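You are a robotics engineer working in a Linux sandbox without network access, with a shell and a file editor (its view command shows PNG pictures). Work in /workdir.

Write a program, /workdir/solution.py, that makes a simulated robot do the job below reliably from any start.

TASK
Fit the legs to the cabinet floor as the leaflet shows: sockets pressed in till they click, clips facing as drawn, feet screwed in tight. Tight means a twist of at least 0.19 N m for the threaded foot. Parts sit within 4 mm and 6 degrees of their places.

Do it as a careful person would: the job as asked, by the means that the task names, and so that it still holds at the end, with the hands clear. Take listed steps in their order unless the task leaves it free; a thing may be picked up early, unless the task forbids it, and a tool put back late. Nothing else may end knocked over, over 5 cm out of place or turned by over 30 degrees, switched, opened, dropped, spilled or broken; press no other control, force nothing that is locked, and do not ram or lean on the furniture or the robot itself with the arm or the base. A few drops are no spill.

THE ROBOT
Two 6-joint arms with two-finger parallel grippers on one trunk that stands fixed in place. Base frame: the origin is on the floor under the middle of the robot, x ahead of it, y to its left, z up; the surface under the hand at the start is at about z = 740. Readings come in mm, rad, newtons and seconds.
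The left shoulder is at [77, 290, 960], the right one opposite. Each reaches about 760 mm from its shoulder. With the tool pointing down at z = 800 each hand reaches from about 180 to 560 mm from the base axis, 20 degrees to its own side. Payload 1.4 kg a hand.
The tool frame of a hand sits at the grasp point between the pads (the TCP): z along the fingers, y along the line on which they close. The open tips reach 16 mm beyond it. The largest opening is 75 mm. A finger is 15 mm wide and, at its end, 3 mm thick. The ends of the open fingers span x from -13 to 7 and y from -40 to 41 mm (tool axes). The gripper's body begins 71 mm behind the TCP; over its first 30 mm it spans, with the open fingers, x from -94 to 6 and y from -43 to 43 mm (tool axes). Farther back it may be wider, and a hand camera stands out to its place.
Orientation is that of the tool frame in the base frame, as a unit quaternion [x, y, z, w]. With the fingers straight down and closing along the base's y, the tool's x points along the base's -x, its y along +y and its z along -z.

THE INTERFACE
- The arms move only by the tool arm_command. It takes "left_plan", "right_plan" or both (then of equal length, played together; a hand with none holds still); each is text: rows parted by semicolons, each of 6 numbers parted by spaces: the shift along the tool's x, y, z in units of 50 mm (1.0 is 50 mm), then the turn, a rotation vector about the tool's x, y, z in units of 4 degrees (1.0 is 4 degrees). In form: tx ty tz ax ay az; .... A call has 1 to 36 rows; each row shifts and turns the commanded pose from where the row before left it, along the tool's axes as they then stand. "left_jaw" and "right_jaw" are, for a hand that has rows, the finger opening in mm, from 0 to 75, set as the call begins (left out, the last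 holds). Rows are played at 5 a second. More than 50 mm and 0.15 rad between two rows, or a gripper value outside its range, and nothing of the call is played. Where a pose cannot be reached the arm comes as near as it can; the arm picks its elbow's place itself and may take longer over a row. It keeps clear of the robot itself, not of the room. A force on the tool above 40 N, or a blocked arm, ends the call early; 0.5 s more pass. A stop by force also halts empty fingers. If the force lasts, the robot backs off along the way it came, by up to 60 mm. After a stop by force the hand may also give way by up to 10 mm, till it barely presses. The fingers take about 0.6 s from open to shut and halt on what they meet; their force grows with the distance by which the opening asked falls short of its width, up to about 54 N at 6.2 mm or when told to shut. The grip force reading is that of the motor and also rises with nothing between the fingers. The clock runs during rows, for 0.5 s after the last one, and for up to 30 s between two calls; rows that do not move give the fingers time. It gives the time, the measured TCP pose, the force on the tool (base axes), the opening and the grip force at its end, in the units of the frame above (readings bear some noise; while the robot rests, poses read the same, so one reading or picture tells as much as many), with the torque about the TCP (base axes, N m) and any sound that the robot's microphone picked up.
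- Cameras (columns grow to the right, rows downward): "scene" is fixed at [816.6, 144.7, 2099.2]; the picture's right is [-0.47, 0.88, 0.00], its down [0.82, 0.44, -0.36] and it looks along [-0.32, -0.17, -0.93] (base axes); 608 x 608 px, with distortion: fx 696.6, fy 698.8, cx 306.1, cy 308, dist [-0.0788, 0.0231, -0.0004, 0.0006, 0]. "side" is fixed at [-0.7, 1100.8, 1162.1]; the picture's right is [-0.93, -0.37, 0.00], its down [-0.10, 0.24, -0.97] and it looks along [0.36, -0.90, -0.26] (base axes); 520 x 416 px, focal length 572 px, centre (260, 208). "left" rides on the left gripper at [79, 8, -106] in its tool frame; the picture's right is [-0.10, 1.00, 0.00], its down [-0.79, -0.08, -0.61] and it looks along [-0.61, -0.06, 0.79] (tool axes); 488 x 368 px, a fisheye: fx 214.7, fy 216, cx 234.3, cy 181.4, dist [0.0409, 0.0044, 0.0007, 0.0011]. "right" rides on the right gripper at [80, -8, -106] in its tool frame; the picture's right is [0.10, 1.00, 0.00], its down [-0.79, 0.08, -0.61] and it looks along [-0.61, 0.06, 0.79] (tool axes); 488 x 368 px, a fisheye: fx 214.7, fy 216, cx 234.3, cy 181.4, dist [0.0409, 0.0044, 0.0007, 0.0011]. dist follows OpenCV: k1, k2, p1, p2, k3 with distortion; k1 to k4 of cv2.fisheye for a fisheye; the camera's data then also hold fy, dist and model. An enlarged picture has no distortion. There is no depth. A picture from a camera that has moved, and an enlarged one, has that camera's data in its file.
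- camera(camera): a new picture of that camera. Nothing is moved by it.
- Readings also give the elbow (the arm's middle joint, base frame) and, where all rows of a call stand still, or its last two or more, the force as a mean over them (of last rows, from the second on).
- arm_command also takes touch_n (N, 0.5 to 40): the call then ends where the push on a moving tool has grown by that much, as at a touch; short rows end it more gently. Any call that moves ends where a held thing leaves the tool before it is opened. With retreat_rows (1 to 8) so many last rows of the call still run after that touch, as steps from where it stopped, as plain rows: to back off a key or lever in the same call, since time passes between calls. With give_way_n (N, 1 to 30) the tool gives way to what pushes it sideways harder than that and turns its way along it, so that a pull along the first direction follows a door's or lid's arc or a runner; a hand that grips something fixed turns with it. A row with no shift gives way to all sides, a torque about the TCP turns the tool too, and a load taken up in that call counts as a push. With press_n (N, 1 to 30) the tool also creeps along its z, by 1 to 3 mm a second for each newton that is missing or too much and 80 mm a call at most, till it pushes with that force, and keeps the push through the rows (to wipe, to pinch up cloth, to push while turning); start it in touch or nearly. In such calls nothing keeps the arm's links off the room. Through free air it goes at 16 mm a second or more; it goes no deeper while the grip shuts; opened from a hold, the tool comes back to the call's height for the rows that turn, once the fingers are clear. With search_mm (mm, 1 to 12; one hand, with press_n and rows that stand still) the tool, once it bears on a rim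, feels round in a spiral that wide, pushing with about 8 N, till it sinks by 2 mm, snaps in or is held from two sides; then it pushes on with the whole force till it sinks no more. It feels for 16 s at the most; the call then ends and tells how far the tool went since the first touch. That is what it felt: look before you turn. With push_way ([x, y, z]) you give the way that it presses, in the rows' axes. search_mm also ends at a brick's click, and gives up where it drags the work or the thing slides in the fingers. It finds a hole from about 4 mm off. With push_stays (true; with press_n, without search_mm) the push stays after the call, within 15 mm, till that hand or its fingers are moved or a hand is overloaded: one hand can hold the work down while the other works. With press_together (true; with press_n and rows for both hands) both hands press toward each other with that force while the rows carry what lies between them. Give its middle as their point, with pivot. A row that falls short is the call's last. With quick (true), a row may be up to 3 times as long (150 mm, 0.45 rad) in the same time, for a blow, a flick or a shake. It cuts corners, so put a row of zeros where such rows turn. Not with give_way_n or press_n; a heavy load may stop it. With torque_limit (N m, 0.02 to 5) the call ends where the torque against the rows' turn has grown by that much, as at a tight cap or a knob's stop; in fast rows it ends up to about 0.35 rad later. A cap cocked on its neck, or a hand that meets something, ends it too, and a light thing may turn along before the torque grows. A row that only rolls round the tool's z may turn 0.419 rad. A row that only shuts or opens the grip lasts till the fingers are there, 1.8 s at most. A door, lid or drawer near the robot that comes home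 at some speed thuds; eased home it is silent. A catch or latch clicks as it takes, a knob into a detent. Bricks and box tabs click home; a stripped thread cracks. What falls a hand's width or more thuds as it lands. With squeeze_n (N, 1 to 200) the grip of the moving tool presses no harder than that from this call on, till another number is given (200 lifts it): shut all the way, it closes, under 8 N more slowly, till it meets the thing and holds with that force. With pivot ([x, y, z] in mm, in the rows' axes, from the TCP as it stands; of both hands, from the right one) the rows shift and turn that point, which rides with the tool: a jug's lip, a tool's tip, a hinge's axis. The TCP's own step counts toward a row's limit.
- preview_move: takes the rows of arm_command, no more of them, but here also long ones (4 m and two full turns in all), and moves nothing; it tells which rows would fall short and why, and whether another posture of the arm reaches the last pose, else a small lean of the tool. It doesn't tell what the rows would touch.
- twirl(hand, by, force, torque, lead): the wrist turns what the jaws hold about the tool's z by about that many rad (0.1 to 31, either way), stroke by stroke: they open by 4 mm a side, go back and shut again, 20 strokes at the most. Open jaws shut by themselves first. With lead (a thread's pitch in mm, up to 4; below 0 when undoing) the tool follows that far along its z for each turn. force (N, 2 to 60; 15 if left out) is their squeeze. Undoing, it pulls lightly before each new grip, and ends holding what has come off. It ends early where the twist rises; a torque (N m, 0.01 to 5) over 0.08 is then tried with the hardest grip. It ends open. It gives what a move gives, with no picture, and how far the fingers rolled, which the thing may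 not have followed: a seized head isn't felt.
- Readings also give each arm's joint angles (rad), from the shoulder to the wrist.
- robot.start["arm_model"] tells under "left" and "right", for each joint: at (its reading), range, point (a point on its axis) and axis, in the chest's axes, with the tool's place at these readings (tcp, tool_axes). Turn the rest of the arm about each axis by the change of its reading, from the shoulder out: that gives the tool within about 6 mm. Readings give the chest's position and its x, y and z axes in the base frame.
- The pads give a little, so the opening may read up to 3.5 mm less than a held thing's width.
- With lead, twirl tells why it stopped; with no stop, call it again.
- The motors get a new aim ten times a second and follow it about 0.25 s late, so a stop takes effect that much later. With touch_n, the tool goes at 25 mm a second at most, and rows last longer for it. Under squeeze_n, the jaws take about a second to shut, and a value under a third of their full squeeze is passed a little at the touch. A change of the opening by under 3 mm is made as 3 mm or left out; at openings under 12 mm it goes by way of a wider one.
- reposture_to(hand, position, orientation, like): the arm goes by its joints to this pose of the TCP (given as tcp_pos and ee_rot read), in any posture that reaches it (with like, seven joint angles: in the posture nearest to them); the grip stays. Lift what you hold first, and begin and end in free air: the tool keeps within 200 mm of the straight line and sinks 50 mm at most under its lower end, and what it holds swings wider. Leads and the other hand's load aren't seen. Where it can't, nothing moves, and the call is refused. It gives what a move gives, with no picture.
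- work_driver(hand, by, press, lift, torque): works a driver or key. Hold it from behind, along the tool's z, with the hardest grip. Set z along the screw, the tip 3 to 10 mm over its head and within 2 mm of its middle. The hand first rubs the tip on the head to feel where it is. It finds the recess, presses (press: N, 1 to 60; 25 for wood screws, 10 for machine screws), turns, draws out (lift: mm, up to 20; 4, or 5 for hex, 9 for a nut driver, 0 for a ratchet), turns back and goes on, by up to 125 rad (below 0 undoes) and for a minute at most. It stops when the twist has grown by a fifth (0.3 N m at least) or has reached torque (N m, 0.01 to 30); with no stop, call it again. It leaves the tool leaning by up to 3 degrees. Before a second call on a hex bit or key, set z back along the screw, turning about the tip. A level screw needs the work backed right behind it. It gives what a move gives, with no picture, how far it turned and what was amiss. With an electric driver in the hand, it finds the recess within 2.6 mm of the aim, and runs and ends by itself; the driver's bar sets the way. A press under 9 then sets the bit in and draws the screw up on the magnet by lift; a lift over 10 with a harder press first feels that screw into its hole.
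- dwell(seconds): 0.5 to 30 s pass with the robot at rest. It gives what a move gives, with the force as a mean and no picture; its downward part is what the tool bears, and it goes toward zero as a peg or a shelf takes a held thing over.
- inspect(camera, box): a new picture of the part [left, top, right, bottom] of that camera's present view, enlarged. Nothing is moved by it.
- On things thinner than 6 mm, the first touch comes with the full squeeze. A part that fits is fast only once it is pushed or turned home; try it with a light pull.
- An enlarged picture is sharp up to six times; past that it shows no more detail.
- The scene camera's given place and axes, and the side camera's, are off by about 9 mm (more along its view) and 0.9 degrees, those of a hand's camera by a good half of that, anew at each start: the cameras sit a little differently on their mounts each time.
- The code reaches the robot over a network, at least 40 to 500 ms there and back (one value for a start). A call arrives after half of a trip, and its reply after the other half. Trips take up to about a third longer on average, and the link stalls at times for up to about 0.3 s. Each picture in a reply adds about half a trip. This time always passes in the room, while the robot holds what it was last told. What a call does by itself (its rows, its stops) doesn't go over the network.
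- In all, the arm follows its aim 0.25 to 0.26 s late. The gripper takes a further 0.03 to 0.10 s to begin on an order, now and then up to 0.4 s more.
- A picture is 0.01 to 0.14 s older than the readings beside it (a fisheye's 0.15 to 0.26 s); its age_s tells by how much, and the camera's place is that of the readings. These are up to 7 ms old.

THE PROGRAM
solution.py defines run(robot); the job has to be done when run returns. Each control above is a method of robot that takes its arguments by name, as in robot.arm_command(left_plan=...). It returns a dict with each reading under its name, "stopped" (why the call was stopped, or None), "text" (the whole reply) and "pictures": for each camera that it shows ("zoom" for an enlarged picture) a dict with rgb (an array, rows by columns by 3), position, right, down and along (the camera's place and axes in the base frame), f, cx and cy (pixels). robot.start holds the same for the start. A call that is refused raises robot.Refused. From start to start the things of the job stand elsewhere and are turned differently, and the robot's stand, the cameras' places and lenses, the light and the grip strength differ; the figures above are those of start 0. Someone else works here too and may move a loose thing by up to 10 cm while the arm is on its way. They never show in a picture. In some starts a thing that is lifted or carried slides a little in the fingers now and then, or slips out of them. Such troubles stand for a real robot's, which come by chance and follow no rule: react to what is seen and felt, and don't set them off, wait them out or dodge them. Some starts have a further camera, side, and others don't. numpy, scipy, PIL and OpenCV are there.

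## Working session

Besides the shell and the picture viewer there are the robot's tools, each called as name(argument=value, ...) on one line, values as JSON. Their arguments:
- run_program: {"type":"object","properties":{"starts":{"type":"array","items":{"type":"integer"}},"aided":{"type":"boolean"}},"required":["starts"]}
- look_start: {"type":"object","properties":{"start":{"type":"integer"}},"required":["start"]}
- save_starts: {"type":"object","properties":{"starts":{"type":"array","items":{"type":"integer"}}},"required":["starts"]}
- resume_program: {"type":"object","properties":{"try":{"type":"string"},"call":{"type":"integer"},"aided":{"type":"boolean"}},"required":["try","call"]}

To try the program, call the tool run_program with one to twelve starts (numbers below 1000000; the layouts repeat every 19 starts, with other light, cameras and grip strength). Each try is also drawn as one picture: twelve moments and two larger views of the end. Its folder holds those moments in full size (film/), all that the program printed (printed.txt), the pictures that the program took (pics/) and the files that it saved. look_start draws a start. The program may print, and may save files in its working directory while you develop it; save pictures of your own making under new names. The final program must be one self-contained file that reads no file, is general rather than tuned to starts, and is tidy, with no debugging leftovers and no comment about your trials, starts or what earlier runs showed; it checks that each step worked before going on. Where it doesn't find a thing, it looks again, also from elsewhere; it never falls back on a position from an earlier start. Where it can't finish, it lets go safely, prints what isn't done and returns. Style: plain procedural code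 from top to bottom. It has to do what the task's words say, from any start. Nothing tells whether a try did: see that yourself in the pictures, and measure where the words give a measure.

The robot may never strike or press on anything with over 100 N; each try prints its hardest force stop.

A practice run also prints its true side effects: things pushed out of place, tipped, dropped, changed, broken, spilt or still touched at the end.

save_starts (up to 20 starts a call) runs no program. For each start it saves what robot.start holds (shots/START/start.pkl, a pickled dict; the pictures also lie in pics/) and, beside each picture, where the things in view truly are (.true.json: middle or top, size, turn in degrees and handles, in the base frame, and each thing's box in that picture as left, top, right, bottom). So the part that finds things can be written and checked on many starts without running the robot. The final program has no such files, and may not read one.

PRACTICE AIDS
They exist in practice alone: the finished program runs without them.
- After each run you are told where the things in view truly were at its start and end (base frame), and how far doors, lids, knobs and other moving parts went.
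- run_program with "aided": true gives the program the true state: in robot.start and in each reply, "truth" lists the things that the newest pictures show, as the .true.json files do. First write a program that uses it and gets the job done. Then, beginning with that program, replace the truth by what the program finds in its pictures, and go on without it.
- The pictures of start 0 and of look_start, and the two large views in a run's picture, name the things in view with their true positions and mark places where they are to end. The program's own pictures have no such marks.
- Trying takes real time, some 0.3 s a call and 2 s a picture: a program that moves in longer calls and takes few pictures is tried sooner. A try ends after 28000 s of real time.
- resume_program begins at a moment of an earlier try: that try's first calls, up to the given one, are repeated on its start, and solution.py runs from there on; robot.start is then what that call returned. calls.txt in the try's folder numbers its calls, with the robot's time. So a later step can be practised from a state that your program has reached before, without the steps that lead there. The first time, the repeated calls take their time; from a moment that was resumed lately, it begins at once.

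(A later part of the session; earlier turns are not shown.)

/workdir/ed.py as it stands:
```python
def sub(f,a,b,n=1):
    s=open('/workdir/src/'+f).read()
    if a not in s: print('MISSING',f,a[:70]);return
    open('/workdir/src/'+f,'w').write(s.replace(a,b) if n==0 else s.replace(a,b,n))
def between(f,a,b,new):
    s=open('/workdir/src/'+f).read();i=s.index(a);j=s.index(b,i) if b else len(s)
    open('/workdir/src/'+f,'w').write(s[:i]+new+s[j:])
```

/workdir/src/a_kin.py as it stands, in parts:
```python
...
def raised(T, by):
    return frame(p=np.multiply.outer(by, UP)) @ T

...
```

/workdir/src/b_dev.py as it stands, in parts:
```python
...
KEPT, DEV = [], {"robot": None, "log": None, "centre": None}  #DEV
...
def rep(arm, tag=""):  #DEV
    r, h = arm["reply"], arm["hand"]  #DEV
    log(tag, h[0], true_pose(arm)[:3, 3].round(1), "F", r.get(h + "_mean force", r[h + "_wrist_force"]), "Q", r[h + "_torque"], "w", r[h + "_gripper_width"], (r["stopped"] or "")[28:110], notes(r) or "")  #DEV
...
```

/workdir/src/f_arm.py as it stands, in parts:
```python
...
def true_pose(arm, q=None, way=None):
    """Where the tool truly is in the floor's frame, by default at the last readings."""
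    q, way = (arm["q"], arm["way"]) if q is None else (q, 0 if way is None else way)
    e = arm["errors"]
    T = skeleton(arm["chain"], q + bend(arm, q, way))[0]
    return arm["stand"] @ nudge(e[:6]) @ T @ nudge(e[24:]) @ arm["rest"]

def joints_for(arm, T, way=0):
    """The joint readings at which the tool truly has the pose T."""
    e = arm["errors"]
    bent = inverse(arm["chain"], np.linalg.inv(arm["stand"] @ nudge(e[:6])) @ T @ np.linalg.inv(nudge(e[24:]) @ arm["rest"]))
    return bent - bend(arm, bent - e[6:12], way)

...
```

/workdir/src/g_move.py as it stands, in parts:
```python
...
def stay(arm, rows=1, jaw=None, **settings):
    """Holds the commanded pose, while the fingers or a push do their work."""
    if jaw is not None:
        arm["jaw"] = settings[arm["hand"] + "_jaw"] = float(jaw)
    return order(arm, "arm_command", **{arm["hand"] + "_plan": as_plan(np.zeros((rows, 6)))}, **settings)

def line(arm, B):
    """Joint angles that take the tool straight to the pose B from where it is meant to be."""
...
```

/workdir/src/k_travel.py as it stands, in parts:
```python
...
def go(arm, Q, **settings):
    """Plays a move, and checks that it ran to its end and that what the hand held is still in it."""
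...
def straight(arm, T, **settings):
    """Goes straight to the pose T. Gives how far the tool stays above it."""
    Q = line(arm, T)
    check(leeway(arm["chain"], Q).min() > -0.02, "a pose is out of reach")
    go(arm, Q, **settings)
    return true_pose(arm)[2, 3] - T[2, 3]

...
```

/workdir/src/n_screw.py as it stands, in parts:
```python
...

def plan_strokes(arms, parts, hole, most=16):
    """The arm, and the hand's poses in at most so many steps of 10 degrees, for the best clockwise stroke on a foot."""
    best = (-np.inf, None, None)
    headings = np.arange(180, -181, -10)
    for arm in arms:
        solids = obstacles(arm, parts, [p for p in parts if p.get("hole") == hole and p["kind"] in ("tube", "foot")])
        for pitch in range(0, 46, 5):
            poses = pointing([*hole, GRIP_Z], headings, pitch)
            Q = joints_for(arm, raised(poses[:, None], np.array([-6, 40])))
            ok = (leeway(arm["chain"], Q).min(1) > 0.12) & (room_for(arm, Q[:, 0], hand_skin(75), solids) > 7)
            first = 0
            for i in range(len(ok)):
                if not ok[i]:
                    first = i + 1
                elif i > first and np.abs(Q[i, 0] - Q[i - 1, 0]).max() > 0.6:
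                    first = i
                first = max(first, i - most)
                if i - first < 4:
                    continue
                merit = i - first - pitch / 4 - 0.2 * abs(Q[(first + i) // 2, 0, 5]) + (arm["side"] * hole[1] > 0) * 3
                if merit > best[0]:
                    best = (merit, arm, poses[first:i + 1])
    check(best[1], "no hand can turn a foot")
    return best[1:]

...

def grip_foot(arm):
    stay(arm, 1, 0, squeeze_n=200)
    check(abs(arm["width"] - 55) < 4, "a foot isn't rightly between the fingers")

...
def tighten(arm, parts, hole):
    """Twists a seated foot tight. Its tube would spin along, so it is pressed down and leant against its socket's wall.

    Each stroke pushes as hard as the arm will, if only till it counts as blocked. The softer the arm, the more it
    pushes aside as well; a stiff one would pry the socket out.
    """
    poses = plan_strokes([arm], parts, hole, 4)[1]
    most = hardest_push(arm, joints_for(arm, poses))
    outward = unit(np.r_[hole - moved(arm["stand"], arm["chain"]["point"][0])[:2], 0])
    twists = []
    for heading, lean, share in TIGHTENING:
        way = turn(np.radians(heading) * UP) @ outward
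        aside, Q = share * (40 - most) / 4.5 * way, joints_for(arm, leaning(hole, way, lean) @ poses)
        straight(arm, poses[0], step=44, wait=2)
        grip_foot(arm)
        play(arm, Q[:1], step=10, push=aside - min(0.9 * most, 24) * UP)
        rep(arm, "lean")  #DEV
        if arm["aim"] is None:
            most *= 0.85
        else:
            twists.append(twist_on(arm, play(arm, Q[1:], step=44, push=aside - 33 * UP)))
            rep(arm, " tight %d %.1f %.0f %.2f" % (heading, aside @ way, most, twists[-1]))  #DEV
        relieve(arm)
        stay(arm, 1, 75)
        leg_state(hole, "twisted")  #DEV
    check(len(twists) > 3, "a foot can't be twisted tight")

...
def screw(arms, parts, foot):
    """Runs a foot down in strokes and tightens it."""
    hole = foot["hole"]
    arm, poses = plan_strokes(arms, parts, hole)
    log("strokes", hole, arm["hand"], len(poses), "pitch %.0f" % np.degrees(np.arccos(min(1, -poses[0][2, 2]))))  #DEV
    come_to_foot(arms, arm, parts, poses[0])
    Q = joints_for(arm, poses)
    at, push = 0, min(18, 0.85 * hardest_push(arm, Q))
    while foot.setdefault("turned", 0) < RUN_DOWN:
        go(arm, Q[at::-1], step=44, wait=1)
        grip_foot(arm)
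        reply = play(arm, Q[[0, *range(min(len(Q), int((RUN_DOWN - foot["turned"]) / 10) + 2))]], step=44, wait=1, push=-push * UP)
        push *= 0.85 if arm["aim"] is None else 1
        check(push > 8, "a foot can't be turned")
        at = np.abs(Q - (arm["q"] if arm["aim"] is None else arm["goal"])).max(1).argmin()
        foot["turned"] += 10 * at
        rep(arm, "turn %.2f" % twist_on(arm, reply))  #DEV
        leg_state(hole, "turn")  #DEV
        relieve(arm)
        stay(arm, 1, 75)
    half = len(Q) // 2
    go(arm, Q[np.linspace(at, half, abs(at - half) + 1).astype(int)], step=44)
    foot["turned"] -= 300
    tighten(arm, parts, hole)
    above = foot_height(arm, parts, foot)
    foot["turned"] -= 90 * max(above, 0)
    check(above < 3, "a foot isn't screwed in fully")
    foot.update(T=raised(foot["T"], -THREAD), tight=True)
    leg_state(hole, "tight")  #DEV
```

```bash
cd /workdir; cat src/j_plan.py; cat an62.py an63.py /tmp/sb.py seg.sh; cat sv.py
```

```text
def skin(pieces, step):
    """Points about `step` apart on convex pieces."""
    mix = np.array([(i, j, 12 - i - j) for i in range(13) for j in range(13 - i)]) / 12
    P = np.vstack(pieces + [(mix @ V[ConvexHull(V).simplices]).reshape(-1, 3) for V in pieces])
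    return P[np.unique(np.floor(P / step), axis=0, return_index=True)[1]]

BULK = dict(SHAPES, clip=[drum(20.6, 0, 14)] + SHAPES["clip"][-2:])
BULK_FACES = {kind: [faces(V) for V in pieces] for kind, pieces in BULK.items()}
PART_SKIN = {kind: skin(pieces, 12) for kind, pieces in BULK.items()}
JAW_SKIN = np.vstack([skin(jaw_pieces(0)[2:3], 7), skin(jaw_pieces(0)[3::2], 16)])
PALM_SKIN = skin(PALM + CAMERA, 22)
# The tops count as 8 mm lower than they are, as fingertips may come closer to them than to other things.
BENCH = [(faces(V), V) for V in [block(-260, 480, -900, 460, 600, TABLE_Z - 8), block(*BOARD, 700, BOARD_Z - 8)] + FIXTURES]
FLOOR = [(faces(V), V) for V in [block(-FLOOR_X, FLOOR_X, -FLOOR_Y, FLOOR_Y, 700, FLOOR_Z - 8)]]
# The robot's shelf, column and shoulders, with the room that it keeps round them.
TRUNK = [(faces(V), V) for V in [block(-80, 171, -441, 441, 750, 861), drum(66, 850, 1700, 12)]
         + [drum(62, 850, 1015, 12) + [60, y, 0] for y in (-300, 300)]]
FAR = 30.0

def hand_skin(opening):
    jaw = JAW_SKIN + [0, opening / 2, 0]
    return np.vstack([jaw, jaw * [1, -1, 1], PALM_SKIN])

def placed(solids, T):
    return [(F @ np.linalg.inv(T), moved(T, V)) for F, V in solids]

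def solids_of(parts):
    return [s for p in parts for s in placed(zip(BULK_FACES[p["kind"]], BULK[p["kind"]]), p["T"])]

def obstacles(arm, parts, ignored=(), shy=0):
    """What the arm has to keep clear of. It grows shy of the robot's body each time that it is stopped short of it."""
    trunk = [(F - [0, 0, 0, shy + arm["shy"]], V) for F, V in TRUNK]
    return FLOOR + placed(BENCH, WORLD["bench"]) + placed(trunk, arm["stand"] @ nudge(arm["errors"][:6])) + solids_of(
        p for p in parts if not p.get("held") and not any(p is other for other in ignored))

def clearance(P, solids, far=FAR):
    """How far each set of points stays from the solids, up to far."""
    gaps = np.full(len(P), far)
    low, high = P.min(1) - far, P.max(1) + far
    for F, V in solids:
        a, b = V.min(0), V.max(0)
        sets = np.flatnonzero(((low < b) & (high > a)).all(1))
        if len(sets):
            near = P[sets]
            i, j = np.nonzero(((near > a - far) & (near < b + far)).all(2))
            np.minimum.at(gaps, sets[i], (near[i, j] @ F[:, :3].T + F[:, 3]).max(1))
    return gaps

def room_for(arm, q, points, solids):
    """The clearance of the arm at these joint angles, with these points in its tool's frame."""
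    T = true_pose(arm, q)
    _, _, joints = skeleton(arm["chain"], q + bend(arm, q, 0))
    links = np.concatenate([joints[:, 3:5], np.array([[0.3, 0.7], [0.6, 0.4]]) @ joints[:, 2:4]], 1)
    links = moved(arm["stand"] @ nudge(arm["errors"][:6]), links)
    return np.minimum(clearance(moved(T, points).astype(np.float32), solids), clearance(links, solids, FAR + 45) - 45)

def pointing(p, heading=0.0, pitch=0.0):
    """A tool pose at p whose fingers lean by pitch from straight down toward the heading, both in degrees."""
    heading, pitch = np.broadcast_arrays(np.radians(heading), np.radians(pitch))
    return frame(turn(np.multiply.outer(heading, UP)) @ np.diag([-1.0, 1, -1]) @ turn(np.multiply.outer(pitch, [0, -1, 0])), p)

def list_grips(kind):
    """The tool's poses in a part's frame by which it can be held, each with its width and a cost."""
    holds = {"socket": [(35, 0, 41, 0), (12.7, 6, 56, 6), (4, 6, 34, 6)], "tube": [(77, 0, 32, 0), (82, 4, 32, 2), (55, 4, 32, 1), (28, 4, 32, 6)],
             "foot": [(39, 0, 55.4, 0), (38, 8, 55.4, 1), (12, 4, 22, 3)], "clip": [(9, 10, 41.2, 0)]}[kind]
    spins = [s + half for s in (-28, -14, 0, 14, 28) for half in (0, 180)] if kind == "clip" else [0]
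    grips = [(pointing([0, 0, height], spin, pitch) @ frame(p=[0, 0, -back]), width, cost + np.sin(np.radians(spin)) ** 2 * 4)
             for height, back, width, cost in holds for spin in spins for pitch in np.r_[-170:-70:10, -70:71:5, 80:181:10]]
    if kind == "clip":
        grips += [(frame(turn([np.pi / 2, 0, 0])) @ pointing([25, 7, 0], 0, pitch) @ frame(p=[0, 0, -6]), 14, 6)
                  for pitch in range(0, 360, 15)]
    own = solids_of([{"kind": kind, "T": np.eye(4)}])
    return [g for g in grips if clearance(moved(g[0], hand_skin(g[1] + 3))[None], own)[0] > 0.4]

GRIPS = {kind: list_grips(kind) for kind in SHAPES}

def opening_for(width):
    """How far to open for a grip of this width; at a foot's stem, far enough to pass its disc."""
    return min(width + 17, 75.0) if width > 25 else 68.0

def above_ground(T, points):
    P = moved(T, points)
    return (P[..., 2] - ground(P[..., 0], P[..., 1])).min(-1)

def options(arm, kind, T, solids, rise, grips=None):
    """For each grip, the cost and the pose of the best way to have the hand at a part in pose T, and up to `rise` above."""
    grips = grips or GRIPS[kind]
    spins = frame(turn(np.multiply.outer(np.radians([0] if kind == "clip" else np.arange(0, 360, 12)), UP)))
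    tools = T @ spins @ np.array([g[0] for g in grips])[:, None]
    cost = np.full(tools.shape[:2], np.inf)
    index = np.nonzero(tools[..., 2, 2] < -0.17)
    poses = tools[index]
    if len(poses):
        q = joints_for(arm, raised(poses[:, None], np.array([0, 0.4 * rise, rise])))
        spare = leeway(arm["chain"], q).min(1)
        widths = np.array([g[1] for g in grips])[index[0]]
        own = solids_of([{"kind": kind, "T": T}])
        room = np.zeros(len(poses))
        for width in set(widths):
            points = hand_skin(opening_for(width))
            k = np.flatnonzero((spare > 0.07) & (widths == width))
            k = k[above_ground(poses[k], np.vstack([points, hand_skin(width)[:2 * len(JAW_SKIN)]])) > 1.5]
            for step in range(3):
                here = np.minimum(room_for(arm, q[k, step], points, solids), 12 + 3 * step) if len(k) else 0
                if len(k) and step:
                    here *= clearance(moved(raised(poses[k], 14.0 * step), points), own) > 1.5
                room[k] = np.minimum(room[k], here) if step else here
                k = k[room[k] > 2.5]
        tilt = np.degrees(np.arccos(-poses[:, 2, 2].clip(-1, 1)))
        cost[index] = np.where(room > 2.5, 300 / (room ** 2 + 1) + (tilt / 22) ** 2 + 30 * poses[:, 2, 1] ** 2
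                               + 0.25 / np.maximum(spare, 0.05) + 0.15 * q[:, 0, 5] ** 2, np.inf)
    best = cost.argmin(1)
    rows = np.arange(len(grips))
    return cost[rows, best] + [g[2] / 2 for g in grips], tools[rows, best]

# By rising effort: how a part may be let go on the floor to be taken anew, each with the rest that it then falls into.
LETTINGS = {"socket": [[(0, 0)], [(45, 45), (106, 106), (180, 180)]], "tube": [[(0, 0)], [(180, 180), (90, 90)]],
            "foot": [[(0, 0)], [(62, 62), (82, 62), (180, 180)]], "clip": [[(0, 0)], [(90, 90)]]}

def stations(kind, parts, lettings):
    """Poses on the middle of the floor in which a part can be let go, each with the pose in which it comes to rest."""
    pairs = np.array([[resting(kind, (0, tilt), heading, x, y) for tilt in tilts] for tilts in lettings
                      for x, y in ((-75, -60), (-75, 0), (-75, 60), (0, -70), (0, 0), (0, 70))
                      for heading in (np.arange(0, 6.2, np.pi / 6) if kind == "clip" or tilts[1] % 180 else [0.0])])
    return pairs[clearance(moved(pairs[:, 0], PART_SKIN[kind]), solids_of(parts)) > 20]

def first_move(arms, parts, candidates, ends):
    """The cheapest of: an arm, a part, the hand's pose at it and a grip, with that grip's cost in ends added."""
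    moves = [(np.inf,)]
    for arm, end in zip(arms, ends):
        usable = np.flatnonzero(np.isfinite(end))
        for part in candidates if len(usable) else ():
            grips = [GRIPS[part["kind"]][i] for i in usable]
            cost, tools = options(arm, part["kind"], part["T"], obstacles(arm, parts, [part]), 55, grips)
            cost += end[usable] + 8 * part.get("failures", 0)
            i = cost.argmin()
            moves.append((cost[i], arm, part, tools[i], usable[i]))
    return min(moves, key=lambda move: move[0])

def plan_move(arms, parts, candidates, goal, rise, leg):
    """The next move that brings one of the candidates toward the goal: (arm, part, hand's pose, grip, station or None)."""
    kind = candidates[0]["kind"]
    finish = [options(arm, kind, goal, obstacles(arm, parts, leg), rise)[0] + 4 * (arm["side"] * goal[1, 3] < 0) for arm in arms]
    for cost in finish:
        cost[[g[2] > 5 for g in GRIPS[kind]]] = np.inf
    move = first_move(arms, parts, candidates, finish)
    best = move + (None,)
    for effort, enough in ((1, 22), (2, 45)):
        pairs = stations(kind, parts, sum(LETTINGS[kind][:effort], [])) if best[0] > enough else []
        if len(pairs):
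            poses, index = np.unique(pairs.reshape(-1, 4, 4), axis=0, return_inverse=True)
            table = np.array([[options(arm, kind, T, solids, 45)[0] for T in poses] for arm in arms for solids in [obstacles(arm, parts)]])
            put, take = (table[:, i] for i in index.reshape(-1, 2).T)
            # A tube that is laid down may roll away.
            put = put + (8 + 60 * (kind == "tube") * (np.abs(pairs[:, 0, 2, 2]) < 0.5) + 15 * np.ptp(pairs[..., 2, 2], axis=1))[:, None]
            ends = np.array(finish)
            for _ in range(3):
                onward = put + (take + ends[:, None]).min((0, 2))[:, None]
                ends = np.minimum(ends, onward.min(1))
            move = first_move(arms, parts, candidates, onward.min(1))
            if move[0] < best[0]:
                best = move + (pairs[onward[[arm is move[1] for arm in arms].index(True), :, move[4]].argmin()],)
    log("  plan %.1f" % best[0])  #DEV
    return best[1:] if np.isfinite(best[0]) else None

def carried(arm, opening=None):
    """Points on the hand and on what it holds."""
    points = hand_skin(max(arm["width"], opening or 0))
    return np.vstack([points, moved(arm["grip"], PART_SKIN[arm["held"]["kind"]])]) if arm["held"] else points

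def find_path(arm, goal, points, solids):
    """Joint angles that lead to those of the goal with room to spare, or None."""
    chain, start = arm["chain"], arm["q"]
    ends = np.array([start, goal])
    at_ends = room_for(arm, ends, points, solids)
    def ways_up(q):
        T = true_pose(arm, q)
        inward = unit((moved(arm["stand"], chain["point"][0]) - T[:3, 3]) * [1, 1, 0])
        Q = joints_for(arm, np.array([frame(turn(tip * np.cross(UP, inward)) @ T[:3, :3], T[:3, 3] + up * UP + back * inward)
                                      for up in (25, 50, 80, 110, 150, 200) for tip in (0, 0.3, 0.6, -0.3) for back in (0, 50, -50)]
                                     + [raised(drawn_back(T, back), up) for back in (30, 60, 100) for up in (0, 30, 70)]))
        Q = Q[leeway(chain, Q) > 0.04]
        return [q, *Q[room_for(arm, Q, points, solids) > 12]] if len(Q) else [q]
    def length(a, b):
        return np.linalg.norm((a - b) * [4, 4, 3, 2, 2, 0.7])
    def free(a, b, margin):
        Q = np.vstack([a, spaced(arm, [a, b], 12)])
        away = np.linalg.norm(true_pose(arm, Q)[:, None, :3, 3] - true_pose(arm, ends)[:, :3, 3], axis=-1)
        return np.all(room_for(arm, Q, points, solids) > np.minimum(margin, np.minimum(at_ends - 2 + 0.5 * away, np.maximum(at_ends - 2, 0) + 0.004 * margin * away).min(1)))
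    ups, downs = ways_up(start), ways_up(goal)
    pairs = sorted((length(start, a) + length(a, b) + length(b, goal), i, j) for i, a in enumerate(ups) for j, b in enumerate(downs))
    for margin in (22, 11, 4):
        up_free, down_free, tried = {}, {}, 0
        for _, i, j in pairs:
            if i not in up_free:
                up_free[i] = free(start, ups[i], margin)
            if up_free[i] and j not in down_free:
                down_free[j] = free(downs[j], goal, margin)
            if up_free[i] and down_free[j] and tried < 400:
                tried += 1
                if free(ups[i], downs[j], margin):
                    return [ups[i]] * 2 * (i > 0) + [downs[j]] * 2 * (j > 0) + [goal]
    return None
from dev import *
import re
def show_leg(run,n,hole,hand,full=False):
    arms,parts,_,_=load_ck(run,n);arm=arms[hand=='right']
    _,poses=plan_strokes([arm],parts,hole);Q=joints_for(arm,poses)
    p4=plan_strokes([arm],parts,hole,4)[1];Q4=joints_for(arm,p4)
    out=unit(np.r_[hole-moved(arm["stand"],arm["chain"]["point"][0])[:2],0])
    QL=joints_for(arm,leaning(hole,out,5.3)@p4)
    J=forward(arm['chain'],QL)[1];aims=QL+np.r_[0,0,-0.024,0,0,0]@J/STIFFNESS
    print(run[-3:],hole,'run q3 %.2f-%.2f'%(Q[:,2].min(),Q[:,2].max()),'tight pitch %.0f q3 %.2f-%.2f lean q3 %.2f-%.2f aim q3 %.2f'%(np.degrees(np.arccos(min(1,-p4[0][2,2]))),Q4[:,2].min(),Q4[:,2].max(),QL[:,2].min(),QL[:,2].max(),aims[:,2].min()))
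    if full: print(Q[::2]);print(Q4);print(QL);print(aims)
for f in sorted(glob.glob('runs/058*/log.txt')):
    run=f.split('/')[1];ck=None
    for l in open(f):
        m=re.search(r'CHECKPOINT (\d+)',l)
        if m: ck=m[1]
        m=re.search(r'strokes \((85.0), (.*)\) (\w+)',l)
        if m and (run,m[2]) not in globals().setdefault('done',set()):
            done.add((run,m[2]));show_leg(run,ck,(85.0,float(m[2])),m[3],run[-3:]=='180' and float(m[2])<0)
import re,glob,numpy as np
R=[];A=[]
for f in sorted(sum([glob.glob('runs/%s*/log.txt'%a) for a in('041','052','054','057','058')],[])):
    L=open(f).read().split('\n');looks=[];seats=[]
    for l in L:
        m=re.search(r'#(\d+) .* look (\d+)/(\d+) \((.*?)\)',l)
        if m: looks.append((int(m[1]),int(m[2]),int(m[3]),np.array(m[4].replace('|','').split(),float)))
        if ' seat (' in l: seats.append(len(looks))
    for s in seats[:2]:
        R.append((min(x[1]/x[2] for x in looks[s-2:s+1]),f[5:17],' '.join('%d/%d'%x[1:3] for x in looks[s-2:s+6]),np.linalg.norm(looks[s-2][3][:3]),np.linalg.norm(looks[s-2][3][3:])))
    if f[5:8] in('054','058') and '186' not in f: A+=[(x[1]/max(x[2],1),x[2],f[5:17],x[0]) for x in looks]
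R.sort()
for r in R[:10]: print('%.2f'%r[0],r[1],r[2],'%.0f mm %.1f deg'%r[3:])
print(len(R),'first corr mm',np.percentile([r[3] for r in R],[50,90,100]),'deg',np.percentile([r[4] for r in R],[50,90,100]))
a=np.array([x[:2] for x in A]);print(len(a),np.histogram(a[a[:,1]>90,0],[0,.2,.3,.4,.45,.5,.6,.7,.8,1.01])[0],'few seen',(a[:,1]<=90).sum())
print([(round(x[0],2),*x[1:]) for x in A if x[0]<0.55 and x[1]>90][:20])
import sys,re
for s in sys.argv[2:]:
    L=open('/workdir/runs/%s_start%s/log.txt'%(sys.argv[1],s)).read().split('\n')
    for i,l in enumerate(L):
        if 'SETBACK' in l and ("isn't seen where" in l or 'no longer' in l):
            mv=next(x for x in L[i::-1] if 'MOVE' in x)
            print('==',s,l[:90]);print('   ',mv[:110]);print('   ',[x[:100] for x in L[i-3:i] if 'refit (' in x or 'tint' in x])
            kind=l.split('SETBACK a ')[1].split()[0]
            nxt=[]
            for x in L[i+1:]:
                if 'CHECKPOINT' in x: break
                m=re.search(r'found %s \S+ \S+ (\[.*?\]) (\S+)'%kind,x)
                if m: nxt.append(m[1]+m[2])
            print('    found',nxt)
#!/bin/bash
# seg.sh run_start from to [width] [exclude]: log lines between two call numbers
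awk -v a=$2 -v b=$3 '{n=substr($1,2)+0; if(n>=a&&n<=b)print}' /workdir/runs/$1*/log.txt | grep -vE "${5:-^$}" | sed -E 's/^#([0-9]+) t[0-9]+ c[0-9]+ +/\1 /; s/ Q \[[^]]*\]//; s/ +/ /g; s/np.float64//g' | cut -c1-${4:-130}
# sv.py run cols scale n n n ... [ckN] : montage of kept views (with parts of checkpoint N, else with last fit)
from dev import *
import sys
run,cols,k=sys.argv[1],int(sys.argv[2]),float(sys.argv[3]);ns=[a for a in sys.argv[4:] if a.isdigit()];ck=[a[2:] for a in sys.argv[4:] if a.startswith('ck')]
ims=[]
for n in ns:
    v=load_view(run,n)
    if 'raw' in sys.argv: v.pop('fit',0);v.pop('hidden',0)
    im=draw_parts(v,load_ck(run,ck[0])[1],k) if ck else draw_fit(v,k,0.8)
    cv2.putText(im,n,(4,16),0,0.6,(0,255,255),2);ims.append(im)
tile(ims,cols)
```

```bash
cd /workdir; cp -r src src_old_ctx17; python3 an62.py 2>&1 | cut -c1-160 | grep -v '^ *\[' ; python3 an57.py 058 | cut -c1-200 | head -60
```

```text
171 (85.0, 160.0) run q3 0.92-1.30 tight pitch 25 q3 1.08-1.13 lean q3 0.72-0.79 aim q3 0.81
171 (85.0, -160.0) run q3 1.07-1.27 tight pitch 15 q3 1.08-1.10 lean q3 0.73-0.75 aim q3 0.80
173 (85.0, -160.0) run q3 1.16-1.41 tight pitch 0 q3 1.16-1.18 lean q3 0.88-0.91 aim q3 0.94
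173 (85.0, 160.0) run q3 0.92-1.15 tight pitch 15 q3 0.91-0.95 lean q3 0.24-0.38 aim q3 0.32
176 (85.0, 160.0) run q3 0.91-1.30 tight pitch 20 q3 1.07-1.12 lean q3 0.71-0.79 aim q3 0.79
176 (85.0, -160.0) run q3 1.22-1.36 tight pitch 0 q3 1.18-1.39 lean q3 0.91-1.17 aim q3 0.97
177 (85.0, -160.0) run q3 1.09-1.09 tight pitch 5 q3 1.04-1.17 lean q3 0.68-0.87 aim q3 0.74
177 (85.0, 160.0) run q3 0.97-1.27 tight pitch 25 q3 1.03-1.09 lean q3 0.61-0.73 aim q3 0.69
178 (85.0, -160.0) run q3 0.95-1.16 tight pitch 30 q3 1.11-1.16 lean q3 0.74-0.83 aim q3 0.83
178 (85.0, 160.0) run q3 0.92-1.30 tight pitch 30 q3 1.07-1.12 lean q3 0.68-0.78 aim q3 0.78
179 (85.0, 160.0) run q3 1.18-1.19 tight pitch 10 q3 1.18-1.18 lean q3 0.88-0.89 aim q3 0.95
179 (85.0, -160.0) run q3 1.47-1.69 tight pitch 0 q3 1.47-1.49 lean q3 1.28-1.30 aim q3 1.33
180 (85.0, 160.0) run q3 0.93-1.29 tight pitch 20 q3 1.08-1.11 lean q3 0.71-0.77 aim q3 0.79
180 (85.0, -160.0) run q3 1.09-1.11 tight pitch 5 q3 0.91-1.01 lean q3 0.34-0.62 aim q3 0.40
181 (85.0, -160.0) run q3 1.24-1.48 tight pitch 0 q3 1.24-1.26 lean q3 0.98-1.02 aim q3 1.04
181 (85.0, 160.0) run q3 0.98-1.19 tight pitch 15 q3 0.97-0.99 lean q3 0.48-0.52 aim q3 0.54
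182 (85.0, -160.0) run q3 0.96-1.27 tight pitch 20 q3 1.06-1.09 lean q3 0.68-0.72 aim q3 0.76
182 (85.0, 160.0) run q3 1.02-1.17 tight pitch 10 q3 0.97-0.98 lean q3 0.50-0.52 aim q3 0.57
186 (85.0, -160.0) run q3 1.38-1.62 tight pitch 0 q3 1.38-1.41 lean q3 1.17-1.20 aim q3 1.22
186 (85.0, 160.0) run q3 1.25-1.41 tight pitch 0 q3 1.16-1.35 lean q3 0.88-1.12 aim q3 0.94
171 +1+1 p30 Fz 14 lat 4 down 1057 end 1079 P23 B:18 B:22 B:23 B:23 B:22 B:22 B:22
171 +1-1 p20 Fz 17 lat 6 down 1060 end 1081 P34 B:20 B:20 B:21 B:22 B:21 B:21 B:21
171 -1+1 p0  Fz 17 lat 4 down 1058 end 1081 P36 0.29:13 0.42:22 0.32:22 0.35:22 0.41:22 0.28:22 0.27:23
171 -1-1 p0  Fz 18 lat 3 down 1059 end 1081 P36 0.31:13 0.31:13 0.35:15 0.35:16 0.32:16 0.38:22 0.27:22
173 +1+1 p20 Fz 16 lat 4 down 1057 end 1073 P23 :0 B:14 B:16 B:16:17 B:16 B:17 B:16
173 +1-1 p0  Fz 14 lat 5 down 1058 end 1074 P36 0.26:15 0.33:14 0.30:14 0.28:16 0.31:16 0.26:16 0.23:16
173 -1+1 p0  Fz 16 lat 3 down 1059 end 1080 P36 0.24:12 0.32:12 0.36:22 0.26:22 0.27:22 0.40:22 0.27:21
173 -1-1 p0  Fz 13 lat 2 down 1057 end 1074 P36 0.32:14 0.36:14 0.31:17 0.32:17 0.31:16 0.35:17 0.25:17
176 +1+1 p25 Fz 16 lat 4 down 1059 end 1074 P25 B:15 B:15 B:15 B:15 B:15 B:15 B:15
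176 +1-1 p5  Fz 16 lat 5 down 1058 end 1074 P36 0.35:16 0.39:16 0.38:16 0.35:16 0.37:16 0.44:16 0.28:16
176 -1+1 p0  Fz 16 lat 3 down 1060 end 1082 P36 0.26:14 0.29:13 0.31:17 0.26:21 0.28:21 0.33:22 0.28:22
176 -1-1 p0  Fz 15 lat 4 down 1058 end 1081 P36 0.29:14 0.30:14 0.42:23 0.29:23 0.26:23 0.43:23 0.24:23
177 +1+1 p30 Fz 18 lat 2 down 1058 end 1079 P23 B:14 B:17 B:17 B:17 B:22 B:21 B:21
177 +1-1 p10 Fz 15 lat 1 down 1061 end 1072 P34 0.32:8 0.34:10 0.29:11 0.37:11 0.34:11 0.29:11 0.26:11
177 -1+1 p0  Fz 16 lat 4 down 1058 end 1075 P36 0.28:13 0.32:14 0.32:16 0.27:18 0.36:17 0.33:17 0.25:17
177 -1-1 p0  Fz 14 lat 2 down 1058 end 1078 P36 0.33:17 0.36:18 0.30:18 0.30:18 0.34:20 0.37:20 0.19:20
178 +1+1 p35 Fz 14 lat 4 down 1055 end 1073 P19 B:17 B:17 B:17 B:17 B:17 B:18 B:18
178 +1-1 p30 Fz 17 lat 3 down 1057 end 1081 P23 B:18 B:17 B:18 B:23 B:24 B:24 B:24
178 -1+1 p0  Fz 16 lat 4 down 1057 end 1073 P36 0.31:13 0.26:14 0.27:14 0.25:16 0.34:16 0.32:16 0.23:16
178 -1-1 p0  Fz 17 lat 6 down 1060 end 1079 P36 0.34:12 0.27:13 0.40:15 0.27:15 0.30:15 0.34:19 0.21:19
179 +1+1 p10 Fz 12 lat 4 down 1033 end 1074 P36 B:13 0.23:36 0.33:37 B:41 0.26:42 0.35:42 0.21:41
179 +1-1 p0  Fz 15 lat 4 down 1058 end 1074 P36 0.30:13 0.41:16 0.28:16 0.37:17 0.37:16 0.29:16 0.26:16
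179 -1+1 p0  Fz 15 lat 3 down 1056 end 1075 P36 0.31:14 0.28:16 0.38:17 0.36:19 0.26:19 0.35:18 0.25:19
179 -1-1 p0  Fz 14 lat 2 down 1056 end 1073 P36 0.38:14 0.35:17 0.40:17 0.34:17 0.41:16 0.37:17 0.31:17
180 +1+1 p25 Fz 16 lat 6 down 1059 end 1080 P27 B:16 B:22 B:22 B:22 B:22 B:22 B:21
181 +1+1 p20 Fz 18 lat 6 down 1057 end 1080 P32 B:19 0.34:23 B:23 0.37:22 B:23 B:22 B:23
181 +1-1 p0  Fz 14 lat 5 down 1056 end 1076 P36 0.24:14 0.29:15 0.33:14 0.25:20 0.29:20 0.29:20 0.19:20
181 -1+1 p0  Fz 17 lat 4 down 1060 end 1081 P36 0.32:14 0.32:19 0.33:19 0.34:21 0.29:21 0.31:21 0.24:21
181 -1-1 p0  Fz 15 lat 3 down 1059 end 1076 P36 0.29:14 0.32:14 0.32:15 0.24:17 0.28:17 0.29:16 0.24:17
182 +1+1 p15 Fz 17 lat 3 down 1058 end 1073 P33 0.27:11 B:15 B:15 0.34:15 B:14 B:15 B:15
182 +1-1 p25 Fz 18 lat 4 down 1058 end 1076 P28 B:17 B:18 B:19 B:19 B:18 B:18 B:18
182 -1+1 p0  Fz 15 lat 4 down 1055 end 1079 P36 0.34:14 0.30:15 0.38:16 0.30:18 0.40:18 0.35:23 0.23:24
182 -1-1 p0  Fz 15 lat 5 down 1059 end 1081 P36 0.33:13 0.32:14 0.41:16 0.33:17 0.36:18 0.43:22 0.29:22
186 +1+1 p5  Fz 17 lat 4 down 1057 end 1079 P36 0.31:15 0.37:23 0.33:22 0.32:22 0.41:22 0.32:23 0.29:22
186 +1-1 p0  Fz 15 lat 4 down 1057 end 1073 P36 0.37:13 0.35:13 0.29:14 0.33:16 0.35:16 0.34:16 0.28:16
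186 -1+1 p0  Fz 16 lat 4 down 1055 end 1078 P36 0.34:15 0.39:17 0.41:17 0.28:17 0.37:23 0.36:23 0.24:23
186 -1-1 p0  Fz 15 lat 4 down 1056 end 1080 P36 0.25:14 0.32:14 0.35:18 0.34:18 0.35:18 0.40:24 0.27:24
```

```bash
cd /workdir; python3 - <<'E'
from ed import *
sub('n_screw.py','''def plan_strokes(arms, parts, hole, most=16):
    """The arm, and the hand's poses in at most so many steps of 10 degrees, for the best clockwise stroke on a foot."""''','''def plan_strokes(arms, parts, hole, most=16, elbow=0.0):
    """The arm and the hand's poses, in at most so many steps of 10 degrees, for the best clockwise stroke on a foot.

    Where it can be, the elbow stays bent by the given angle.
    """''')
sub('n_screw.py','''                merit = i - first - pitch / 4 - 0.2 * abs(Q[(first + i) // 2, 0, 5]) + (arm["side"] * hole[1] > 0) * 3
''','''                merit = (i - first - pitch / 4 - 0.2 * abs(Q[(first + i) // 2, 0, 5]) + (arm["side"] * hole[1] > 0) * 3
                         - 60 * max(elbow - Q[first:i + 1, 0, 2].min(), 0))
''')
sub('n_screw.py','''def grip_foot(arm):
    stay(arm, 1, 0, squeeze_n=200)
''','''def grip_foot(arm, poses):
    """Goes over these poses and comes down on the last, as friction would leave the hand low after a push, and grips."""
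    go(arm, joints_for(arm, np.array([*raised(poses, 14), poses[-1]])), step=44, wait=2)
    rep(arm, "at foot")  #DEV
    stay(arm, 1, 0, squeeze_n=200)
''')
sub('n_screw.py','''    poses = plan_strokes([arm], parts, hole, 4)[1]
''','''    poses = plan_strokes([arm], parts, hole, 4, 1.1)[1]
''')
sub('n_screw.py','''        straight(arm, poses[0], step=44, wait=2)
        grip_foot(arm)
''','''        grip_foot(arm, true_pose(arm, line(arm, poses[0])))
''')
sub('n_screw.py','''        go(arm, Q[at::-1], step=44, wait=1)
        grip_foot(arm)
''','''        grip_foot(arm, poses[at::-1])
''')
E
grep -n "SETBACK\|MOVE\|found foot" runs/058_start181/log.txt | cut -c1-190 | sed -n 1,200p | grep -n -A100 "foot" | tail -60
```

```text
1:34:#44 t69 c11  found foot (0, 0) [  37. -345.  774.] 0.91 [('foot', (0, 0), 0.77, 0.91), ('foot', (0, 62), 0.7, 0.48)]
2:36:#44 t69 c11  found foot (0, 0) [ 36. 345. 774.] 0.89 [('foot', (0, 0), 0.76, 0.89), ('foot', (0, 62), 0.68, 0.47)]
3:40:#44 t69 c11  found foot (0, 180) [239. 392. 762.] 0.86 [('foot', (0, 180), 0.59, 0.86), ('foot', (0, 62), 0.57, 0.55)]
4:44:#44 t69 c11  found foot (0, 0) [ 120. -345.  774.] 0.71 [('foot', (0, 0), 0.58, 0.71), ('foot', (0, 62), 0.55, 0.44)]
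5-55:#45 t69 c12 MOVE ('socket', (85.0, 160.0), 0, 0) left [-120.  272.  772.] pitch 0 w 41 
6-92:#79 t131 c13 MOVE ('socket', (85.0, -160.0), 0, 0) right [-120. -272.  772.] pitch 0 w 41 
7-134:#118 t197 c15 MOVE ('socket', (-85.0, 160.0), 0, 0) left [-35. 272. 772.] pitch 5 w 41 
8-168:#149 t246 c16 MOVE ('socket', (-85.0, -160.0), 0, 0) right [ -35. -272.  772.] pitch 5 w 41 
9-199:#178 t292 c18 MOVE ('tube', (85.0, 160.0), 0, 0) left [-22. 427. 804.] pitch 15 w 32 
10-231:#208 t345 c21 MOVE ('tube', (85.0, -160.0), 0, 0) right [  43. -262.  805.] pitch 5 w 32 
11-263:#238 t395 c23 MOVE ('tube', (-85.0, 160.0), 0, 0) left [ 42. 263. 804.] pitch 5 w 32 
12-293:#266 t444 c24 MOVE ('tube', (-85.0, -160.0), 0, 0) right [ 108. -262.  805.] pitch 5 w 32 
13-322:#293 t489 c25 MOVE ('clip', (85.0, 160.0), 0, 90) left [-45. 360. 759.] pitch 15 w 41.2 
14-352:#318 t534 c26 MOVE ('clip', (-85.0, 160.0), 0, 90) left [ 37. 417. 759.] pitch 15 w 41.2 
15-408:#357 t594 c28 MOVE ('clip', (-85.0, 160.0), np.float64(14.0), 180) right [ -45. -361.  759.] pitch 5 w 41.2 
16-439:#383 t639 c29 MOVE ('clip', (-85.0, -160.0), 0, 180) right [-128. -360.  759.] pitch 0 w 41.2 
17:475:#409 t683 c30 MOVE ('foot', (85.0, 160.0), 0, 0) left [ 36. 345. 774.] pitch 15 w 55.4 
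18:512:#438 t731 c32 MOVE ('foot', (85.0, -160.0), 0, 0) right [  37. -345.  774.] pitch 5 w 55.4 
19:547:#465 t776 c34 MOVE ('foot', (-85.0, 160.0), 0, 0) right [ 120. -345.  774.] pitch 10 w 55.4 
20:577:#488 t813 c62 MOVE ('foot', (-85.0, -160.0), 0, 0) left [239. 392. 762.] pitch 50 w 22 [[-0.5, -0.86, 0.14], [-64.11, -41.13, 792.84]]
21:598:#514 t896 c64 SETBACK a foot isn't seen where it was 
22:611:#546 t957 c67  found foot (0, 62) [-57. -39. 789.] 0.84 [('foot', (0, 62), 0.55, 0.84), ('foot', (0, 180), 0.51, 0.42)]
23:616:#547 t957 c68 MOVE ('foot', (-85.0, -160.0), 0, 0) right [-57. -39. 789.] pitch 12 w 55.4 
24:622:#552 t968 c68 SETBACK a foot isn't seen where it was 
25:635:#584 t1027 c72  found foot (0, 62) [-57. -39. 789.] 0.86 [('foot', (0, 62), 0.56, 0.86), ('foot', (0, 180), 0.51, 0.44)]
26:640:#585 t1027 c72 MOVE ('foot', (-85.0, -160.0), 0, 0) right [-57. -39. 789.] pitch 12 w 55.4 
27:646:#590 t1038 c73 SETBACK a foot isn't seen where it was 
28:659:#622 t1098 c75  found foot (0, 62) [-57. -39. 789.] 0.81 [('foot', (0, 62), 0.56, 0.81), ('foot', (0, 180), 0.52, 0.43)]
29:664:#623 t1098 c77 MOVE ('foot', (-85.0, -160.0), 0, 0) right [-57. -39. 789.] pitch 12 w 55.4 
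30:670:#628 t1109 c78 SETBACK a foot isn't seen where it was 
31:683:#660 t1168 c83  found foot (0, 62) [-57. -39. 789.] 0.82 [('foot', (0, 62), 0.56, 0.82), ('foot', (0, 180), 0.51, 0.41)]
32:688:#661 t1168 c85 MOVE ('foot', (-85.0, -160.0), 0, 0) right [-57. -39. 789.] pitch 12 w 55.4 
33:694:#666 t1183 c85 SETBACK a foot isn't seen where it was 
34:707:#698 t1242 c88  found foot (0, 62) [-57. -40. 789.] 0.78 [('foot', (0, 62), 0.57, 0.78), ('foot', (0, 180), 0.51, 0.45)]
35:712:#699 t1242 c91 MOVE ('foot', (-85.0, -160.0), 0, 0) right [-57. -40. 789.] pitch 12 w 55.4 
36:718:#704 t1255 c91 SETBACK a foot isn't seen where it was 
37:731:#736 t1314 c95  found foot (0, 62) [-58. -39. 789.] 0.89 [('foot', (0, 62), 0.57, 0.89), ('foot', (0, 180), 0.53, 0.43)]
38:736:#737 t1314 c109 MOVE ('foot', (-85.0, -160.0), 0, 0) right [-58. -39. 789.] pitch 12 w 55.4 
39:742:#742 t1340 c110 SETBACK a foot isn't seen where it was 
40:755:#774 t1399 c112  found foot None [-58. -39. 789.] 0.91 [('foot', (0, 62), 0.57, 0.5), ('foot', (0, 180), 0.52, 0.46)]
41:760:#775 t1399 c128 MOVE ('foot', (-85.0, -160.0), 0, 0) right [-58. -39. 789.] pitch 13 w 55.4 
```

```bash
cd /workdir; ./seg.sh 058_start181 488 556 170 "look [0-9]|settle|floor" | head -50; ./seg.sh 058_start181 730 790 170 "settle|floor" | grep -E "refit|truth|found|MOVE|shut|CHECK"
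```

```text
488 plan 42.6
488 MOVE ('foot', (-85.0, -160.0), 0, 0) left [239. 392. 762.] pitch 50 w 22 [[-0.5, -0.86, 0.14], [-64.11, -41.13, 792.84]]
493 refit (3.7 0.1 0.1 | 0.0 -0.0 -0.0) 0.50
493 truth refit foot [237. 391. 762.] est-truth [-1.6 0.6 -0.1] tilt 180/180.0 yaw -1.0 [740.0, 784.0]
495 refit (0.2 0.5 -0.2 | -0.0 -0.0 0.0) 0.63
495 truth refit foot [237. 391. 762.] est-truth [-1.9 1.1 0.1] tilt 180/180.0 yaw -1.0 [740.0, 784.0]
498 down 0.1 l [232.3 392.1 774.8] F [0.83, 0.5, 2.37] w 68.2 
500 shut l [232.5 391.1 774.9] F [0.37, 0.3, 2.63] w 21.4 
504 held (0.5 -0.1 -0.1 | 0.1 -2.4 -0.2) 0.0 119 135 1
505 zoom (0.8 -0.1 -1.0 | 0.1 -2.6 -0.2) -0.0 116 142 swell 0.2
505 truth held foot [-62. -48. 839.] est-truth [1.7 2.2 1.8] tilt 82/84.4 yaw -165.0 [804.0, 873.0]
509 set down l [-67.8 -50. 806.1] F [-6.46, 7.97, 8.23] w 21.4 
510 relieved l [-67.2 -49.9 806.1] F [-4.4, 3.3, 6.0] w 21.4 
514 refit (-0.5 -3.7 2.3 | -7.0 -1.5 -3.8) 0.01
514 SETBACK a foot isn't seen where it was 
515 relieved l [-60.2 -55. 911.9] F [1.5, 0.8, 0.9] w 68.0 
546 found foot (0, 62) [-57. -39. 789.] 0.84 [('foot', (0, 62), 0.55, 0.84), ('foot', (0, 180), 0.51, 0.42)]
546 truth foot [-58. -39. 790.] est-truth [ 0.7 -0.4 -0.7] tilt 59/62.0 yaw -121.0 [746.0, 834.0]
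546 CHECKPOINT 546 done 15
547 plan 10.7
547 MOVE ('foot', (-85.0, -160.0), 0, 0) right [-57. -39. 789.] pitch 12 w 55.4 
550 refit (-0.5 -0.3 -0.7 | -0.2 -0.0 0.1) 0.58
550 truth refit foot [-58. -39. 790.] est-truth [ 1.6 -0.4 -0.6] tilt 59/62.0 yaw -121.0 [746.0, 834.0]
552 refit (-0.2 -0.1 0.0 | 0.4 -0.0 -0.2) 0.08
552 SETBACK a foot isn't seen where it was 
553 relieved r [-70.6 -36.1 853.8] F [0.8, 0.2, 0.2] w 72.0 
736 found foot (0, 62) [-58. -39. 789.] 0.89 [('foot', (0, 62), 0.57, 0.89), ('foot', (0, 180), 0.53, 0.43)]
736 truth foot [-58. -39. 790.] est-truth [ 0.4 -0.3 -0.7] tilt 59/62.0 yaw -121.0 [746.0, 834.0]
736 CHECKPOINT 736 done 15
737 MOVE ('foot', (-85.0, -160.0), 0, 0) right [-58. -39. 789.] pitch 12 w 55.4 
740 refit (-0.6 -0.3 -1.0 | -0.1 -0.0 0.0) 0.59
740 truth refit foot [-58. -39. 790.] est-truth [ 1.6 -0.3 -0.6] tilt 59/62.0 yaw -121.0 [746.0, 834.0]
742 refit (-0.3 -0.0 0.0 | 0.5 -0.0 -0.3) 0.06
774 found foot None [-58. -39. 789.] 0.91 [('foot', (0, 62), 0.57, 0.5), ('foot', (0, 180), 0.52, 0.46)]
774 truth foot [-58. -39. 790.] est-truth [ 0.4 -0.1 -0.7] tilt 59/57.8 yaw -121.0 [746.0, 834.0]
774 CHECKPOINT 774 done 15
775 MOVE ('foot', (-85.0, -160.0), 0, 0) right [-58. -39. 789.] pitch 13 w 55.4 
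778 refit (-0.2 -0.1 -0.5 | -0.1 0.2 0.4) 0.53
778 truth refit foot [-58. -39. 790.] est-truth [ 0.9 -0.2 -0.8] tilt 59/58.1 yaw -121.0 [746.0, 834.0]
780 refit (-0.5 -0.1 0.6 | 0.3 0.2 -0.7) 0.29
780 truth refit foot [-58. -39. 790.] est-truth [ 0.6 0. -0.1] tilt 59/58.2 yaw -121.0 [746.0, 834.0]
784 shut r [-71.9 -35.4 798.5] F [0.58, 0.3, 4.25] w 54.0 
788 truth held foot [-45. -85. 924.] est-truth [ 0.7 0.6 -2.9] tilt 3/1.6 yaw 129.0 [900.0, 947.0]
788 truth lean tube [ -86. -161. 827.] est-truth [-0.2 0.6 -0.5] tilt 0/1.6 yaw -74.0 [774.0, 879.0]
```

```bash
cd /workdir; python3 sv.py 058_start181 2 1.5 550 552 514 780 ck546
```

```text
(no output)
```

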